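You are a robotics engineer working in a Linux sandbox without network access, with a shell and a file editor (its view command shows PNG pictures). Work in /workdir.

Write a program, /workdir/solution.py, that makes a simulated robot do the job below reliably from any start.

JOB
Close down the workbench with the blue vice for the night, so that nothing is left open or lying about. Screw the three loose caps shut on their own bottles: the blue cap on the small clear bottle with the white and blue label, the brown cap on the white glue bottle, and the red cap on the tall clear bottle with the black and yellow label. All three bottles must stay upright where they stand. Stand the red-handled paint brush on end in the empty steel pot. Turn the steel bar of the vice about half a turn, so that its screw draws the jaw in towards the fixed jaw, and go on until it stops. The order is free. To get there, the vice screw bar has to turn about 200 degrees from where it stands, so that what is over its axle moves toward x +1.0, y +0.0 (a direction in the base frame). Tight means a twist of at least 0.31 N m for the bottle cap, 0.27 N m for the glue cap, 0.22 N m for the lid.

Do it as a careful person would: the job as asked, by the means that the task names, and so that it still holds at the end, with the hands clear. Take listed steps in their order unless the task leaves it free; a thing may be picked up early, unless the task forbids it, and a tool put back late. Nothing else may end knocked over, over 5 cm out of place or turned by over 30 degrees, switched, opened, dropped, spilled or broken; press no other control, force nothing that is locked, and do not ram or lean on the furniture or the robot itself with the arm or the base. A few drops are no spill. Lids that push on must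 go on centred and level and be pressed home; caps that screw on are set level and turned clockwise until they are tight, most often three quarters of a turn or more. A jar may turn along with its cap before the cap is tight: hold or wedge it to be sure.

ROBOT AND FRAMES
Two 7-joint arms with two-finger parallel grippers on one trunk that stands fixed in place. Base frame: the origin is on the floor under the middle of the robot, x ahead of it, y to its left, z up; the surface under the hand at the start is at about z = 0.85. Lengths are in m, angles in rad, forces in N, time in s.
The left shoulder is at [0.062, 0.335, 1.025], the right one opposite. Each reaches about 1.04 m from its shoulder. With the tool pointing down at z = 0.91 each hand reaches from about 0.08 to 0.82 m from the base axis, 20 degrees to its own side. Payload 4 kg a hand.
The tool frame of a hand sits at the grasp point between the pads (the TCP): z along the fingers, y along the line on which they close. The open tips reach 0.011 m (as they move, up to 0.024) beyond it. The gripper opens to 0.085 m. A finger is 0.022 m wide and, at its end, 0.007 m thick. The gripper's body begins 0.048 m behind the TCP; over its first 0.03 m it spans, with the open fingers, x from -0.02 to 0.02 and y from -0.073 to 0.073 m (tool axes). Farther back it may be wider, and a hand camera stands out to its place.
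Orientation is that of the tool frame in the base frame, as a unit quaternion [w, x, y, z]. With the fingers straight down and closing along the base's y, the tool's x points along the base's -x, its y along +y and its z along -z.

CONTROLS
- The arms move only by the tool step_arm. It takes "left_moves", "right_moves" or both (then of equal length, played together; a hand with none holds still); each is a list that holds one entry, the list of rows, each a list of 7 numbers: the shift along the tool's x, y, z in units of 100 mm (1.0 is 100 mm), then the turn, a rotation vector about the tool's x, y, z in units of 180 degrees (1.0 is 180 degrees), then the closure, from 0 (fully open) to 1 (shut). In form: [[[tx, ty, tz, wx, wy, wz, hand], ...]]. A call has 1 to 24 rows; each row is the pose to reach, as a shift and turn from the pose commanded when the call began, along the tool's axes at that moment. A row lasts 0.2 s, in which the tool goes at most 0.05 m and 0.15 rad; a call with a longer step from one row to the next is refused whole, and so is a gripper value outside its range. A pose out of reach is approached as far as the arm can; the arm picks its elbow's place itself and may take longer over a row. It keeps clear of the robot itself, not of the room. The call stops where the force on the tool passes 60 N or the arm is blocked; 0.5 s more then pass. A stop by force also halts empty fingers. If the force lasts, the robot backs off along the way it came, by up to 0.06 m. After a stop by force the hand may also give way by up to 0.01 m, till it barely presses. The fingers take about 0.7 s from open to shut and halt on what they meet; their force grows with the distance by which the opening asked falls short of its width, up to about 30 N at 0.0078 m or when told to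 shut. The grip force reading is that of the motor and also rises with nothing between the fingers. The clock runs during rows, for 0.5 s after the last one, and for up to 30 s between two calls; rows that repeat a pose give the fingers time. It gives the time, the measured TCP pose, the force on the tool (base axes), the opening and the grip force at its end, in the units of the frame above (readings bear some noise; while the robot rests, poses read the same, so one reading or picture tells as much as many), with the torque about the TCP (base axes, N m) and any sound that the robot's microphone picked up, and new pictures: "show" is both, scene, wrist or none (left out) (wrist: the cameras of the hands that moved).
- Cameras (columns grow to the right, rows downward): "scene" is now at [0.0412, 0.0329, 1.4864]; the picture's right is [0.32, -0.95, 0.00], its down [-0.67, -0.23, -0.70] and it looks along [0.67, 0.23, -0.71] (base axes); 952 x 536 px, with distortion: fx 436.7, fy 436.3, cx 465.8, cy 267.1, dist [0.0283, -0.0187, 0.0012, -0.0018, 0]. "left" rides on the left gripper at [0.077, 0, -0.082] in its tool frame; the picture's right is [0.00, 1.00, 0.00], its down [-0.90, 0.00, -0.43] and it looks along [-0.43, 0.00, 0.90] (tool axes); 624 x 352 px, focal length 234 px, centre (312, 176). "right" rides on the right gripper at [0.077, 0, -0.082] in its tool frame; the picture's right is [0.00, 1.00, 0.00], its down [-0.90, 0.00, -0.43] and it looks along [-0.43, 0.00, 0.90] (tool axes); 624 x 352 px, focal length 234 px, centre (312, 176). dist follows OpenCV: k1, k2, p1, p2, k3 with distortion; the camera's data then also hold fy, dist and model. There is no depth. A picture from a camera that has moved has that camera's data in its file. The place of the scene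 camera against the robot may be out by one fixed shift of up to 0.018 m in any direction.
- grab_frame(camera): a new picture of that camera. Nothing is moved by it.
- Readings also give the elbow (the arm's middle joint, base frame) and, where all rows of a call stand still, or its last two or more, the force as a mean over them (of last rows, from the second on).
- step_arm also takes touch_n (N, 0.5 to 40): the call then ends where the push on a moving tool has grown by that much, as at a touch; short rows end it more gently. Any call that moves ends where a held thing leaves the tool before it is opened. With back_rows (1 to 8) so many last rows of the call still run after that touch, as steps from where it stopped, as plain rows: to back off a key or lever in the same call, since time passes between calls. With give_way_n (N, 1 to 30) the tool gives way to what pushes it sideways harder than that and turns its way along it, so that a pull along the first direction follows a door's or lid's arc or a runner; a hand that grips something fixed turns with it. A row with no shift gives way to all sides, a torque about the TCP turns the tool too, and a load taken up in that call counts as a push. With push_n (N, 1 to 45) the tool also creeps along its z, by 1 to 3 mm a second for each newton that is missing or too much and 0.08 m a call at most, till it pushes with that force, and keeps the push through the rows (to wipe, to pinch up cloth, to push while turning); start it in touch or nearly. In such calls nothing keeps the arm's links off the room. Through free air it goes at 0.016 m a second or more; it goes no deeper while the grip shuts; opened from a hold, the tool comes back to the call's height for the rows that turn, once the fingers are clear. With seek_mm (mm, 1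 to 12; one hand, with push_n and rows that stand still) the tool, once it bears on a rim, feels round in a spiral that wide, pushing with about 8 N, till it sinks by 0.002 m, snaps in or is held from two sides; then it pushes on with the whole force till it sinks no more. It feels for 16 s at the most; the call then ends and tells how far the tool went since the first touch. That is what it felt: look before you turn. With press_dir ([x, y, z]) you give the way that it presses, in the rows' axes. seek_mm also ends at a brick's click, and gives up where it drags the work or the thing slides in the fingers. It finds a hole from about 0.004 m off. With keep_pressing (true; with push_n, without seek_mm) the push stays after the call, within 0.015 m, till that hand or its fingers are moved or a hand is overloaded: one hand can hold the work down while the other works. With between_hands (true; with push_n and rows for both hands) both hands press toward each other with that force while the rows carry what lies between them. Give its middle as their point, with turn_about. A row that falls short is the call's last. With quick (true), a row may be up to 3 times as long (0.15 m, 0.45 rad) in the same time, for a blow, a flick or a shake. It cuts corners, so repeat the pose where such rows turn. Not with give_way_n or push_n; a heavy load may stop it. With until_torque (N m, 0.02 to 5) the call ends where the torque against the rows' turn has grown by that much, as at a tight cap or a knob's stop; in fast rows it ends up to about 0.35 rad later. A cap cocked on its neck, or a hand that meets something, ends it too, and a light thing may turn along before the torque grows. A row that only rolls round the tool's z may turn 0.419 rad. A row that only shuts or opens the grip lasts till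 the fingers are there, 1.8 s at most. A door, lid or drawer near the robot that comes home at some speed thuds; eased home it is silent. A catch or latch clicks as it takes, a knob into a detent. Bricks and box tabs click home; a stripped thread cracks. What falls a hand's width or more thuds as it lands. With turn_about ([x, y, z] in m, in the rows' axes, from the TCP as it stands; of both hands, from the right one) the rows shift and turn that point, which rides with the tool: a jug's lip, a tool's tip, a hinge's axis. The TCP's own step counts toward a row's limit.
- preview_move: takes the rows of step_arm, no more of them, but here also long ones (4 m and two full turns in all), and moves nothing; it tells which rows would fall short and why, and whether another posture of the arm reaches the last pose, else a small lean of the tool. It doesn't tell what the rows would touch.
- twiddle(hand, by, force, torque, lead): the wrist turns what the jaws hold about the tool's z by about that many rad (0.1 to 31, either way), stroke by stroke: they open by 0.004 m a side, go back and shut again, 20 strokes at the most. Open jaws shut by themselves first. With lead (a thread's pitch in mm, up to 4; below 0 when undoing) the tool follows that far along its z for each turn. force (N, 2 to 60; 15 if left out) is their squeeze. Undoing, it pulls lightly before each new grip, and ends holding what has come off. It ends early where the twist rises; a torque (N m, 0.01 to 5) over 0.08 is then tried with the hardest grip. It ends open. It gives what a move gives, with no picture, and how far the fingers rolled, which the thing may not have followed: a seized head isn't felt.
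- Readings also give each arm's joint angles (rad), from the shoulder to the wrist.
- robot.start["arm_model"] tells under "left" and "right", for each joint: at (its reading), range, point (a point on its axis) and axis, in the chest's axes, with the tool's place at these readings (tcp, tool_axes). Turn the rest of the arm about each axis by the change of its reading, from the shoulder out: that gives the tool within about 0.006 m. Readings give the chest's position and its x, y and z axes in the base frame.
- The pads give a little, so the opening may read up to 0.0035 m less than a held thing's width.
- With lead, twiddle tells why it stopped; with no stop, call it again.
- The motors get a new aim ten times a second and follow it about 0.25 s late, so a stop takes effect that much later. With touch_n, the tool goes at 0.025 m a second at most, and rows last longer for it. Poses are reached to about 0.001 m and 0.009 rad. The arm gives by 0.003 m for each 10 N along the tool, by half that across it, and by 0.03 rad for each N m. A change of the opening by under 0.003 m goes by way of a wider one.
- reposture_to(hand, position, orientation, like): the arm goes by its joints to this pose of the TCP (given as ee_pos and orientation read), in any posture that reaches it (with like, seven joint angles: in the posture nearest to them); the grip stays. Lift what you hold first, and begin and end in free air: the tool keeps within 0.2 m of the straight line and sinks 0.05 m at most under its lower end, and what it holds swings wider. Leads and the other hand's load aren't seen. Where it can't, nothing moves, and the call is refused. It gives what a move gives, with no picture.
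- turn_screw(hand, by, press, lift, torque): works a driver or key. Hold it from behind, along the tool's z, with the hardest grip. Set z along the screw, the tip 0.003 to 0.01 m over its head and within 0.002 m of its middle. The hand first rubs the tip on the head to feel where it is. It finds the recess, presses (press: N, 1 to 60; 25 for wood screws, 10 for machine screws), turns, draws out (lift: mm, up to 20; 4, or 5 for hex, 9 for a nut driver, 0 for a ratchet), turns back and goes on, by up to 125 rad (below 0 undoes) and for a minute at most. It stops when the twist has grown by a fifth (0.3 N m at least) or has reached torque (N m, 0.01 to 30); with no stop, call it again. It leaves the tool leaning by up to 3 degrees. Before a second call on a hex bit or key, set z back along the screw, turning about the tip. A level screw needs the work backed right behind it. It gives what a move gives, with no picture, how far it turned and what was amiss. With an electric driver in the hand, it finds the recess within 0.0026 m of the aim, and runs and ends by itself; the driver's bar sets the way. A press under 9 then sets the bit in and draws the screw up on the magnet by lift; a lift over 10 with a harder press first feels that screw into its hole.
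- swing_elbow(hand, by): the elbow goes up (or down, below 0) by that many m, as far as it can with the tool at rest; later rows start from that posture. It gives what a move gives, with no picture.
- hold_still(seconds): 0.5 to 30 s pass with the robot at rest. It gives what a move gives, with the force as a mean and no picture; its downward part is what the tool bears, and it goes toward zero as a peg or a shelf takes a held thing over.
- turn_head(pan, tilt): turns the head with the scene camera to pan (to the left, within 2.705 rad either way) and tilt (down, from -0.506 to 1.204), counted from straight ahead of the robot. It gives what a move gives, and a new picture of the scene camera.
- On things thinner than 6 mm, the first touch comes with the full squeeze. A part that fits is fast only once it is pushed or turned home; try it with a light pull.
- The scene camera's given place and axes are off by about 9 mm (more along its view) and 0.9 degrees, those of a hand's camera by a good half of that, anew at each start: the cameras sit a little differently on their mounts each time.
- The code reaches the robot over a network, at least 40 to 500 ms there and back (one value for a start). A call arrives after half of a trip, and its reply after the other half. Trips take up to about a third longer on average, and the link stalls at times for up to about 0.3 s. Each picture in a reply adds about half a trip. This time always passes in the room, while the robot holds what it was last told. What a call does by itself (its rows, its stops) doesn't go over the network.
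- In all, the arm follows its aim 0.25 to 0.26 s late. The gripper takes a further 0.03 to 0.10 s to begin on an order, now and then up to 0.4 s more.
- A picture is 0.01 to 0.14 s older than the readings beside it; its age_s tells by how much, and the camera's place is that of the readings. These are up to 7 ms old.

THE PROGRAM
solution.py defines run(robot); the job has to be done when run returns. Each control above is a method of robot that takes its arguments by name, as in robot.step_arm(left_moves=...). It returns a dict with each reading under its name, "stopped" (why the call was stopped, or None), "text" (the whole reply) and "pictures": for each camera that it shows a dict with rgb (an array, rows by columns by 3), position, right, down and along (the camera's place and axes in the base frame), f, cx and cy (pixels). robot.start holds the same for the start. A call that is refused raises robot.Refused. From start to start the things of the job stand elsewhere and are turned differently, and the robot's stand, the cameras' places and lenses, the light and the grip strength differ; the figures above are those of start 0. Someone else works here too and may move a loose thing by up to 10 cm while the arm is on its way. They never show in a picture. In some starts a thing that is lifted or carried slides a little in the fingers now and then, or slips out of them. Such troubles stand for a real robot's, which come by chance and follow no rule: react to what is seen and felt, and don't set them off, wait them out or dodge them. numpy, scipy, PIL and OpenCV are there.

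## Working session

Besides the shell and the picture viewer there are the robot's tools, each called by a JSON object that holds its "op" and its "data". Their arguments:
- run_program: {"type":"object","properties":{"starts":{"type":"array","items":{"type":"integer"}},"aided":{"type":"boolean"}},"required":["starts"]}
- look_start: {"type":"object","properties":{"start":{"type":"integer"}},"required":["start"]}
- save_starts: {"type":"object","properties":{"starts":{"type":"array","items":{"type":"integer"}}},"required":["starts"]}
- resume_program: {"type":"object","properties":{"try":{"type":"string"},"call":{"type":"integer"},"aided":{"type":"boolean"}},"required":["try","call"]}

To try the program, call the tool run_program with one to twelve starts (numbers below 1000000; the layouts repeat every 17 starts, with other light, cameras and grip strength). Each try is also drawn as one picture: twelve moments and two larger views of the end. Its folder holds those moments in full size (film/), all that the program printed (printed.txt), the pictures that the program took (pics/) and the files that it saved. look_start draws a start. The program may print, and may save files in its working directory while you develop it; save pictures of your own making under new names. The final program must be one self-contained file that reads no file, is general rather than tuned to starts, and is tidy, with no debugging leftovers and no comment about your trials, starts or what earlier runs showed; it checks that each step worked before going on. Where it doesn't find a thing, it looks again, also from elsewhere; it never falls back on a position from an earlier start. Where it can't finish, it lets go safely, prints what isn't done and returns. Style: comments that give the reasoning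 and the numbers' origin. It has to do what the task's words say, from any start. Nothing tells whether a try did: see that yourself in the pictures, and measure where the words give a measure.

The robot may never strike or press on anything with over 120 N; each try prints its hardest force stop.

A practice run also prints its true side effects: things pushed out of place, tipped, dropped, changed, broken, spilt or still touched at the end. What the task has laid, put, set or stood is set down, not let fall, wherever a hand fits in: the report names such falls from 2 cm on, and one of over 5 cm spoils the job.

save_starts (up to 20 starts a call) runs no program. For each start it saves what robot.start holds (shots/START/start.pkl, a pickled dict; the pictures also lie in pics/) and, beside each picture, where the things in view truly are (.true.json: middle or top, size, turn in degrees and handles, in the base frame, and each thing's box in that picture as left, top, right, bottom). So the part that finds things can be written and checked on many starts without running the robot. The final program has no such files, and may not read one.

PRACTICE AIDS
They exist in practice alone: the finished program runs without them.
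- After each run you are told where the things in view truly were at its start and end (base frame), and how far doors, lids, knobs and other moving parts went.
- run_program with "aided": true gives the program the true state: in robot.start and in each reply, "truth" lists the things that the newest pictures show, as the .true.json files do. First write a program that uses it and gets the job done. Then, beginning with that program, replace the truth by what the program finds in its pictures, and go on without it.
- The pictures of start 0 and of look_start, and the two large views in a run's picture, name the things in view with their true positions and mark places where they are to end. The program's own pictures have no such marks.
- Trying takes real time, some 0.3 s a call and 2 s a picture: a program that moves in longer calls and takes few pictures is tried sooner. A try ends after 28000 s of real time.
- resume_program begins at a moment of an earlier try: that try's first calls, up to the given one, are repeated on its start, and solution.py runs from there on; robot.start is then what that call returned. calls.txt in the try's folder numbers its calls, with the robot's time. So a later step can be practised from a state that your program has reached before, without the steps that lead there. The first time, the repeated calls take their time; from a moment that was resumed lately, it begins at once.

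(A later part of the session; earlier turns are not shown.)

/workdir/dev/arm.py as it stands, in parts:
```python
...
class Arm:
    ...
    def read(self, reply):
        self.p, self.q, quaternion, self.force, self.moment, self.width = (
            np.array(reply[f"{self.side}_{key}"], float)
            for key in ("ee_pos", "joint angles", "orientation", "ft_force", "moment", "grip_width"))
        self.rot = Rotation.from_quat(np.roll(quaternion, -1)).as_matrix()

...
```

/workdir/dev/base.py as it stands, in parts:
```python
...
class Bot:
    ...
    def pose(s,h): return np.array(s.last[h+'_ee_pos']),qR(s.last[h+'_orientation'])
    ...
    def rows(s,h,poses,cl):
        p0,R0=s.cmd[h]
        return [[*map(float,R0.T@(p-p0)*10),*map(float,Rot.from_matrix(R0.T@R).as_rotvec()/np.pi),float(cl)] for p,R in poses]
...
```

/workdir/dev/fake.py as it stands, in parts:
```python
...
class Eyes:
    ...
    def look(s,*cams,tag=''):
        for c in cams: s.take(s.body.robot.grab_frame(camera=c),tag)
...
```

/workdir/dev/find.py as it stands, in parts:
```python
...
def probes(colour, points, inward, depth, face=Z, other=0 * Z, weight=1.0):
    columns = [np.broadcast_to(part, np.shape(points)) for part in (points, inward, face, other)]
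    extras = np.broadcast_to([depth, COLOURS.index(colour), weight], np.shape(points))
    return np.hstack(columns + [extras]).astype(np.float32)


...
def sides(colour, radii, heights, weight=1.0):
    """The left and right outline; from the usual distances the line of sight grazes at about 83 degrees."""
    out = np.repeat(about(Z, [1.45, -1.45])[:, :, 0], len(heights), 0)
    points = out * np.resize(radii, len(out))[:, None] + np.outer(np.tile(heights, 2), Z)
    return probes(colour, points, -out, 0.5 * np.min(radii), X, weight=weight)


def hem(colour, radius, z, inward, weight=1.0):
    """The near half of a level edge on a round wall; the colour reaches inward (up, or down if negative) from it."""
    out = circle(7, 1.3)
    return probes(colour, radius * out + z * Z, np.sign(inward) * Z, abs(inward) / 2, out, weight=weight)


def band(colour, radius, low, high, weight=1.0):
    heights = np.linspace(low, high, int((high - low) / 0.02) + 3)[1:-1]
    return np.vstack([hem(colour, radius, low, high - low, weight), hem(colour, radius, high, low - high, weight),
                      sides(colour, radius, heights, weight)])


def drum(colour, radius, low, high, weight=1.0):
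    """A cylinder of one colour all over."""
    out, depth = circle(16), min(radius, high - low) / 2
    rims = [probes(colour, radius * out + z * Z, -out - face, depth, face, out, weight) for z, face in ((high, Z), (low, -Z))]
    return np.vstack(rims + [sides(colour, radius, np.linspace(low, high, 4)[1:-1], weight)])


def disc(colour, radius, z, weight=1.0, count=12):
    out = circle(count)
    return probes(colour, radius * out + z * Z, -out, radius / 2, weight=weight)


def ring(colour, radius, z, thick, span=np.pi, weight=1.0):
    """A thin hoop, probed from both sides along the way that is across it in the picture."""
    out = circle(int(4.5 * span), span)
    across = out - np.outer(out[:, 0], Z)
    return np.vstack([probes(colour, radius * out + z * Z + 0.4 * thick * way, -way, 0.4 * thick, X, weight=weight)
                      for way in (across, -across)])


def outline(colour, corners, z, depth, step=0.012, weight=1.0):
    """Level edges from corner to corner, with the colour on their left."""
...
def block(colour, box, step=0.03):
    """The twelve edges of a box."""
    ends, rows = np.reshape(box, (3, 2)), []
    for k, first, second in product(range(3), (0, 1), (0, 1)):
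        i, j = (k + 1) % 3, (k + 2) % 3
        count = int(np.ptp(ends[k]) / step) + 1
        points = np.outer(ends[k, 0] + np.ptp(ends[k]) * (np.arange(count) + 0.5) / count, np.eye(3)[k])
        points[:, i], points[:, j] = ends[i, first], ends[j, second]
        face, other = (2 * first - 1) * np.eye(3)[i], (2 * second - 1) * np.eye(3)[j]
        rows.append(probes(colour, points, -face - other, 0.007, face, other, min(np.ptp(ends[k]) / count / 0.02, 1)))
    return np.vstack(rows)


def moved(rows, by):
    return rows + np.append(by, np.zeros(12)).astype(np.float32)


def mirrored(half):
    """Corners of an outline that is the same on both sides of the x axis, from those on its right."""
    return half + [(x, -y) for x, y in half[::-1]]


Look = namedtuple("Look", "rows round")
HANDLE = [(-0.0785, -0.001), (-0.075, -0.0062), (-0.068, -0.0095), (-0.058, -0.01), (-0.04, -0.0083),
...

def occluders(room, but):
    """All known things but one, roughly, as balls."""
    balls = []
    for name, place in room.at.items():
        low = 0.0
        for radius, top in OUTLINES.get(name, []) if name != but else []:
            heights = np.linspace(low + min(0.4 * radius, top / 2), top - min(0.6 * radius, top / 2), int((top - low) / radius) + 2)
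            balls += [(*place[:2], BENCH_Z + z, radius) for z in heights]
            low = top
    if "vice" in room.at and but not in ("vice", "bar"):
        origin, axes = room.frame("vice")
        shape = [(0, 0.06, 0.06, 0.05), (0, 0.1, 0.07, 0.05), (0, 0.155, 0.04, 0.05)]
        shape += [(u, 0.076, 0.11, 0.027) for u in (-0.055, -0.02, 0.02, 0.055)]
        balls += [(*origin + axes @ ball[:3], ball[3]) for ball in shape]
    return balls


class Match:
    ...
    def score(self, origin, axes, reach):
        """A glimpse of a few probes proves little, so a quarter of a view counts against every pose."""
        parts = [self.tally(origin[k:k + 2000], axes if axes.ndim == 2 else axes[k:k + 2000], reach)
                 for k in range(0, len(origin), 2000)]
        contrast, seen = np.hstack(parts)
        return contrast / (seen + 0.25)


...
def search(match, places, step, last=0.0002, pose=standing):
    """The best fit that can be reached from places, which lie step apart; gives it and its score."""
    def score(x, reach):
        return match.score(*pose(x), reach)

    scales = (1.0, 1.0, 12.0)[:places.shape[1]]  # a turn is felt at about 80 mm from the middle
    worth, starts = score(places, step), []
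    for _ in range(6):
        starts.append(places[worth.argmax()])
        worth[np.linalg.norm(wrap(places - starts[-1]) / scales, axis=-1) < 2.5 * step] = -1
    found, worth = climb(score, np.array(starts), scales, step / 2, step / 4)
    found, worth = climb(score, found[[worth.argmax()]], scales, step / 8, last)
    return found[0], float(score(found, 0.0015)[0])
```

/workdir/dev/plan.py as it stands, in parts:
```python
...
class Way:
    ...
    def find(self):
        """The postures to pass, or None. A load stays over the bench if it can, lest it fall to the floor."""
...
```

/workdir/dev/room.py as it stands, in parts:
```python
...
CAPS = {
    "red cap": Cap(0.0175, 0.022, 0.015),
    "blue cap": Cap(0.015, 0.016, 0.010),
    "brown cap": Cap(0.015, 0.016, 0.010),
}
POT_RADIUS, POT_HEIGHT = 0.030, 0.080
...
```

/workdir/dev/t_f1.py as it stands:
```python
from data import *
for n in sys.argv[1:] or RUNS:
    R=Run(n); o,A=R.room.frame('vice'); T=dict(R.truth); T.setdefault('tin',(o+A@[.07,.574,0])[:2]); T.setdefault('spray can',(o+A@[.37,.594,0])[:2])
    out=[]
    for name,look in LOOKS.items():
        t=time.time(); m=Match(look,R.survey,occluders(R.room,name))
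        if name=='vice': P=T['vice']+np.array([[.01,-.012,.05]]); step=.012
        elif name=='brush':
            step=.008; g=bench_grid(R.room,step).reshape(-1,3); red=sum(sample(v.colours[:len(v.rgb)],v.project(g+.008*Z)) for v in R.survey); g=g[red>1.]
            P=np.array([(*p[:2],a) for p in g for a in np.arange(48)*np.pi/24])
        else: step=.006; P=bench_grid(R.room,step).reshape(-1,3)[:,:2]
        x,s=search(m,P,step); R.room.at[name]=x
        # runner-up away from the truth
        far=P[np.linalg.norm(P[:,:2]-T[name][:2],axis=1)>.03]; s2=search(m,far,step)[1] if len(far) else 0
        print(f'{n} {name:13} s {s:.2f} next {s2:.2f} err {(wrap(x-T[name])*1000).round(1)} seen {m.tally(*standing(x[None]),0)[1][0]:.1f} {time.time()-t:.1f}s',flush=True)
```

```bash
cd /workdir/dev
mkdir -p old; cp *.py old/
python3 - <<'E'
s=open('find.py').read()
a=s.index("def band("); b=s.index("def drum(")
s=s[:a]+'''def band(colour, radius, low, high, weight=1.0):
    return np.vstack([hem(colour, radius, low, high - low, weight), hem(colour, radius, high, low - high, weight)])


'''+s[b:]
s=s.replace("rows.append(probes(colour, points, -face - other, 0.007,","rows.append(probes(colour, points, -face - other, 0.012,")
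a=s.index("Look = namedtuple"); b=s.index("def occluders")
s=s[:a]+'''class Look:
    """A thing's probes, and the score from which it counts as seen: about half of what it usually gets."""

    def __init__(self, sure, *parts, round=True):
        self.sure, self.rows, self.round = sure, np.vstack(parts), round


HANDLE = [(-0.0785, -0.001), (-0.075, -0.0062), (-0.068, -0.0095), (-0.058, -0.01), (-0.04, -0.0083),
          (-0.022, -0.0065), (-0.012, -0.0095), (0.0, -0.014), (0.012, -0.016)]
BRISTLES = [(0.039, 0.0), (0.039, -0.0175), (0.076, -0.0175), (0.076, -0.001)]
DOG_HOLES = [moved(disc("dark", 0.009, 0.0, count=4), (u, 0.128, 0)) for u in (0.17, 0.29, 0.41, 0.53, 0.65)]
NECKS = {
    "tall bottle": Look(0.15, ring("red", 0.0162, 0.2205, 0.004)),
    "small bottle": Look(0.15, ring("blue", 0.0137, 0.1305, 0.0025)),
    "glue bottle": Look(0.15, ring("dim", 0.0135, 0.111, 0.0025, 2.0), disc("dim", 0.0102, 0.1285)),
}
LOOKS = {
    "vice": Look(0.15, block("blue", (-0.085, 0.085, 0.069, 0.197, 0.0, 0.013)),
                 block("blue", (-0.071, 0.071, 0.049, 0.102, 0.1, 0.124)),
                 block("blue", (-0.037, 0.037, 0.017, 0.189, 0.028, 0.076)), *DOG_HOLES, round=False),
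    "spray can": Look(0.3, drum("red", 0.0315, 0.146, 0.2), band("green", 0.0315, 0.114, 0.145)),
    "tin": Look(0.2, drum("pale", 0.054, 0.05, 0.118), disc("brown", 0.016, 0.118)),
    "tall bottle": Look(0.15, band("yellow", 0.038, 0.113, 0.14), band("dark", 0.038, 0.0225, 0.112),
                        sides("dark", 0.038, (0.04, 0.065, 0.09)), NECKS["tall bottle"].rows),
    "small bottle": Look(0.2, band("blue", 0.029, 0.08, 0.0895), sides("pale", 0.029, (0.03, 0.045, 0.06, 0.072)),
                         hem("pale", 0.028, 0.002, 0.02), NECKS["small bottle"].rows),
    "glue bottle": Look(0.18, band("brown", 0.026, 0.0255, 0.036), hem("pale", 0.026, 0.078, 0.02),
                        hem("pale", 0.026, 0.0255, -0.02), sides("pale", (0.026, 0.0235, 0.019), (0.083, 0.092, 0.101)),
                        NECKS["glue bottle"].rows),
    "pot": Look(0.28, disc("dark", 0.0275, POT_HEIGHT, count=20)),
    "brush": Look(0.25, outline("red", mirrored(HANDLE), 0.007, 0.004), outline("dark", mirrored(BRISTLES), 0.007, 0.008),
                  round=False),
    **{name: Look(0.35, drum(name.split()[0], cap.radius, 0.0, cap.height)) for name, cap in CAPS.items()},
}


'''+s[b:]
s=s.replace("""heights = np.linspace(low + min(0.4 * radius, top / 2), top - min(0.6 * radius, top / 2), int((top - low) / radius) + 2)""",
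"""heights = np.linspace(low + 0.3 * radius, top - 0.3 * radius, int((top - low) / radius) + 2)""")
s=s.replace('''        """A glimpse of a few probes proves little, so a quarter of a view counts against every pose."""''','''        """A glimpse proves little, so a share of all the views counts against every pose."""''')
s=s.replace("return contrast / (seen + 0.25)","return contrast / (seen + 0.1 + 0.15 * len(self.views))")
s=s.replace('''    scales = (1.0, 1.0, 12.0)[:places.shape[1]]  # a turn is felt at about 80 mm from the middle
''','''    scales = (1.0, 1.0, 1 / np.linalg.norm(match.look.rows[:, :3], axis=1).mean())[:places.shape[1]]
''').replace("return found[0], float(score(found, 0.0015)[0])","return found[0], float(score(found, 0.002)[0])")
open('find.py','w').write(s)
E
(OMP_NUM_THREADS=1 python3 t_f1.py 008_start0 011_start1 011_start4 > /tmp/a.txt 2>&1 &  OMP_NUM_THREADS=1 python3 t_f1.py 011_start8 011_start15 011_start16 > /tmp/b.txt 2>&1; wait); cat /tmp/a.txt /tmp/b.txt | sort -k2,3 -s | cut -c5-
```

```text
start0 blue cap      s 0.60 next 0.33 err [ 0.6 -0. ] seen 10.1 2.0s
start1 blue cap      s 0.63 next 0.38 err [ 0.6 -0.2] seen 10.9 1.9s
start4 blue cap      s 0.66 next 0.37 err [ 0.6 -0.4] seen 11.0 1.8s
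start8 blue cap      s 0.59 next 0.32 err [-0.   0.3] seen 10.5 2.0s
start15 blue cap      s 0.62 next 0.36 err [-0.4  0.9] seen 9.4 1.8s
start16 blue cap      s 0.59 next 0.35 err [ 0.8 -0.2] seen 9.7 1.8s
start0 brown cap     s 0.53 next 0.39 err [-0.1  0.5] seen 9.0 2.0s
start1 brown cap     s 0.56 next 0.42 err [-0.2 -0.2] seen 10.7 1.9s
start4 brown cap     s 0.56 next 0.40 err [-0.1 -0.2] seen 9.7 1.8s
start8 brown cap     s 0.54 next 0.45 err [0.2 0.5] seen 9.0 2.0s
start15 brown cap     s 0.60 next 0.40 err [-1.1  1. ] seen 9.0 1.8s
start16 brown cap     s 0.53 next 0.36 err [-0.3 -0.2] seen 9.4 1.9s
start0 brush         s 0.46 next 0.42 err [0.8 1.6 0. ] seen 8.6 1.5s
start1 brush         s 0.42 next 0.20 err [ 1.   1.1 -3.4] seen 9.6 1.2s
start4 brush         s 0.40 next 0.26 err [ 1.  -0.2  2.2] seen 9.7 1.4s
start8 brush         s 0.39 next 0.23 err [ 0.1  2.5 -5.4] seen 8.0 2.1s
start15 brush         s 0.45 next 0.19 err [-0.5 -0.4  2.3] seen 9.0 1.3s
start16 brush         s 0.34 next 0.22 err [-0.8 -1.8  0.1] seen 8.2 1.5s
start0 glue bottle   s 0.26 next 0.06 err [ 0.5 -0.6] seen 4.3 3.4s
start1 glue bottle   s 0.33 next 0.06 err [ 0.6 -0.7] seen 9.8 3.2s
start4 glue bottle   s 0.25 next 0.09 err [ 0.3 -0.4] seen 5.6 3.2s
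start8 glue bottle   s 0.27 next 0.07 err [-0.   0.7] seen 7.4 3.4s
start15 glue bottle   s 0.27 next 0.07 err [-0.7  0.6] seen 6.3 3.3s
start16 glue bottle   s 0.33 next 0.10 err [ 0.3 -0.3] seen 9.0 3.1s
start0 pot           s 0.57 next 0.22 err [0.4 0.4] seen 8.9 1.2s
start1 pot           s 0.60 next 0.18 err [ 0.4 -0.7] seen 7.0 1.2s
start4 pot           s 0.64 next 0.20 err [ 0.8 -1.4] seen 9.3 1.0s
start8 pot           s 0.60 next 0.18 err [-0.2  0.1] seen 6.9 1.2s
start15 pot           s 0.64 next 0.17 err [-0.7  0.2] seen 8.8 1.2s
start16 pot           s 0.63 next 0.18 err [-0.1 -0.1] seen 10.1 1.2s
start0 red cap       s 0.54 next 0.18 err [ 0.3 -0.2] seen 9.7 2.1s
start1 red cap       s 0.57 next 0.16 err [ 0.6 -0.8] seen 11.0 2.0s
start4 red cap       s 0.57 next 0.16 err [ 0.6 -0.5] seen 10.7 1.8s
start8 red cap       s 0.62 next 0.22 err [ 1.1 -0.6] seen 10.5 2.1s
start15 red cap       s 0.65 next 0.16 err [-0.4  0.7] seen 10.0 1.9s
start16 red cap       s 0.61 next 0.14 err [ 0.4 -0.1] seen 10.1 1.9s
start0 small bottle  s 0.38 next 0.10 err [0.4 0.4] seen 8.2 3.1s
start1 small bottle  s 0.37 next 0.10 err [ 0.8 -0.5] seen 8.1 3.0s
start4 small bottle  s 0.36 next 0.10 err [ 1.2 -0.1] seen 6.4 3.0s
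start8 small bottle  s 0.26 next 0.12 err [ 0.6 -0.4] seen 7.2 3.1s
start15 small bottle  s 0.38 next 0.11 err [-0.1  1.1] seen 8.2 3.0s
start16 small bottle  s 0.34 next 0.09 err [0.1 0.1] seen 8.5 3.0s
start0 spray can     s 0.60 next 0.59 err [-0.  -1.1] seen 5.7 2.7s
start1 spray can     s 0.59 next 0.37 err [-0.3 -2.2] seen 5.0 2.8s
start4 spray can     s 0.62 next 0.62 err [-0.4 -2.2] seen 5.5 2.7s
start8 spray can     s 0.63 next 0.62 err [-1.2  0. ] seen 6.5 2.7s
start15 spray can     s 0.60 next 0.60 err [-1.1 -0.7] seen 5.3 2.7s
start16 spray can     s 0.59 next 0.51 err [-1.  -1.1] seen 5.9 2.6s
start0 tall bottle   s 0.23 next 0.07 err [-0.5 -0. ] seen 6.2 3.4s
start1 tall bottle   s 0.20 next 0.06 err [ 0.  -1.1] seen 6.1 3.3s
start4 tall bottle   s 0.27 next 0.07 err [ 0.  -1.5] seen 5.9 3.3s
start8 tall bottle   s 0.22 next 0.08 err [-0.5  0.1] seen 7.0 3.4s
start15 tall bottle   s 0.27 next 0.07 err [-1.1  0.1] seen 6.0 3.4s
start16 tall bottle   s 0.27 next 0.06 err [-0.7  0.1] seen 7.8 3.2s
start0 tin           s 0.47 next 0.10 err [ 0.5 -0.7] seen 6.4 2.6s
start1 tin           s 0.41 next 0.10 err [ 0.8 -1.2] seen 5.7 2.7s
start4 tin           s 0.42 next 0.09 err [ 0.8 -1.1] seen 5.3 2.5s
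start8 tin           s 0.48 next 0.09 err [0.3 0.3] seen 8.3 2.6s
start15 tin           s 0.44 next 0.08 err [-0.3  0.1] seen 6.1 2.6s
start16 tin           s 0.47 next 0.08 err [ 0.1 -0.8] seen 6.5 2.5s
start0 vice          s 0.27 next 0.00 err [ 0.6 -0.4  2.8] seen 7.5 0.4s
start1 vice          s 0.30 next 0.00 err [ 0.6 -0.4  0.7] seen 7.4 0.4s
start4 vice          s 0.29 next 0.00 err [ 0.2 -0.8  2.8] seen 7.0 0.4s
start8 vice          s 0.27 next 0.00 err [ 0.2 -0.4  2.8] seen 7.5 0.5s
start15 vice          s 0.28 next 0.00 err [-0.5  0.   2.8] seen 7.3 0.4s
start16 vice          s 0.30 next 0.00 err [0.2 0.4 0.7] seen 7.3 0.4s
```

```bash
cd /workdir; ls -la dev; wc dev/*.py
```

```text
total 2020
drwxr-xr-x 4 agent agent   4096 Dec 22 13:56 .
drwxr-xr-x 7 agent agent   4096 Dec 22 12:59 ..
-rw-r--r-- 1 agent agent   7234 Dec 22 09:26 arm.py
-rw-r--r-- 1 agent agent   2945 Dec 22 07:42 base.py
-rw-r--r-- 1 agent agent    881 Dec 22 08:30 build.py
-rw-r--r-- 1 agent agent  10184 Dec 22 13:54 cam.py
-rw-r--r-- 1 agent agent   3581 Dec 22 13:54 data.py
-rw-r--r-- 1 agent agent   1470 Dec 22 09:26 dbg.py
-rw-r--r-- 1 agent agent   1404 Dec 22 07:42 e1.py
-rw-r--r-- 1 agent agent    754 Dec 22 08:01 e2.py
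-rw-r--r-- 1 agent agent   2414 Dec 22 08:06 e3.py
-rw-r--r-- 1 agent agent    775 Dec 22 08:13 e4.py
-rw-r--r-- 1 agent agent   3340 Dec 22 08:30 e5.py
-rw-r--r-- 1 agent agent    876 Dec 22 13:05 e6.py
-rw-r--r-- 1 agent agent   4762 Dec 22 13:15 fake.py
-rw-r--r-- 1 agent agent  11565 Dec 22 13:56 find.py
-rw-r--r-- 1 agent agent   2144 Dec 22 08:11 g4.py
-rw-r--r-- 1 agent agent  19016 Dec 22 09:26 jobs.py
-rw-r--r-- 1 agent agent   5645 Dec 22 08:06 kin.py
-rw-r--r-- 1 agent agent   1688 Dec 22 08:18 layouts.py
-rw-r--r-- 1 agent agent    528 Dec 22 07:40 ls.py
-rw-r--r-- 1 agent agent 521309 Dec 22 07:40 m0.jpg
-rw-r--r-- 1 agent agent 507423 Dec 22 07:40 m1.jpg
-rw-r--r-- 1 agent agent 446714 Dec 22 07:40 m2.jpg
-rw-r--r-- 1 agent agent    638 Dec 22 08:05 mont.py
drwxr-xr-x 2 agent agent   4096 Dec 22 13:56 old
drwxr-xr-x 2 agent agent   4096 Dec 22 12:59 p4
-rw-r--r-- 1 agent agent  22884 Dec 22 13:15 plan.py
-rw-r--r-- 1 agent agent   1157 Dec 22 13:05 pv.py
-rw-r--r-- 1 agent agent  10049 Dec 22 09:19 room.py
-rw-r--r-- 1 agent agent   1664 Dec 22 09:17 t1.py
-rw-r--r-- 1 agent agent    743 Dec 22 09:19 t2.py
-rw-r--r-- 1 agent agent    781 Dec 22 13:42 t_c3.py
-rw-r--r-- 1 agent agent   1360 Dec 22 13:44 t_c4.py
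-rw-r--r-- 1 agent agent   1234 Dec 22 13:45 t_c5.py
-rw-r--r-- 1 agent agent    557 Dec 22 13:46 t_c6.py
-rw-r--r-- 1 agent agent   1380 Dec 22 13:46 t_c7.py
-rw-r--r-- 1 agent agent   3383 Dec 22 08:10 t_cal.py
-rw-r--r-- 1 agent agent   1370 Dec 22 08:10 t_cal2.py
-rw-r--r-- 1 agent agent    678 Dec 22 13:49 t_col.py
-rw-r--r-- 1 agent agent   3052 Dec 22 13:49 t_col2.py
-rw-r--r-- 1 agent agent   1372 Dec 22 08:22 t_dbg.py
-rw-r--r-- 1 agent agent   1094 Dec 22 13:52 t_f1.py
-rw-r--r-- 1 agent agent   1990 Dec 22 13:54 t_f2.py
-rw-r--r-- 1 agent agent    835 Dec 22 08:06 t_kin.py
-rw-r--r-- 1 agent agent    464 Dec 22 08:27 t_lay.py
-rw-r--r-- 1 agent agent   1063 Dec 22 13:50 t_o.py
-rw-r--r-- 1 agent agent    746 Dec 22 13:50 t_o2.py
-rw-r--r-- 1 agent agent    621 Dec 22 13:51 t_o3.py
-rw-r--r-- 1 agent agent    840 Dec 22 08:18 t_plan.py
-rw-r--r-- 1 agent agent 316705 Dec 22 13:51 v.jpg
   166    811   7234 dev/arm.py
    60    199   2945 dev/base.py
    18     61    881 dev/build.py
   191   1266  10184 dev/cam.py
    59    244   3581 dev/data.py
    30    104   1470 dev/dbg.py
    25     74   1404 dev/e1.py
    10     36    754 dev/e2.py
    36     90   2414 dev/e3.py
    10     42    775 dev/e4.py
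    46    136   3340 dev/e5.py
    20     52    876 dev/e6.py
    69    310   4762 dev/fake.py
   222   1505  11565 dev/find.py
    36    126   2144 dev/g4.py
   395   2187  19016 dev/jobs.py
   120    751   5645 dev/kin.py
    25     95   1688 dev/layouts.py
    12     32    528 dev/ls.py
    13     36    638 dev/mont.py
   431   2829  22884 dev/plan.py
    19     81   1157 dev/pv.py
   190   1438  10049 dev/room.py
    27    129   1664 dev/t1.py
    10     62    743 dev/t2.py
    13     70    781 dev/t_c3.py
    22     88   1360 dev/t_c4.py
    19     77   1234 dev/t_c5.py
    12     43    557 dev/t_c6.py
    24     94   1380 dev/t_c7.py
    60    156   3383 dev/t_cal.py
    30     87   1370 dev/t_cal2.py
    14     47    678 dev/t_col.py
    37    169   3052 dev/t_col2.py
    15     71   1372 dev/t_dbg.py
    15     74   1094 dev/t_f1.py
    17     70   1990 dev/t_f2.py
    14     36    835 dev/t_kin.py
     8     32    464 dev/t_lay.py
    15     45   1063 dev/t_o.py
    11     33    746 dev/t_o2.py
    12     32    621 dev/t_o3.py
    13     79    840 dev/t_plan.py
  2591  13999 141161 total
```

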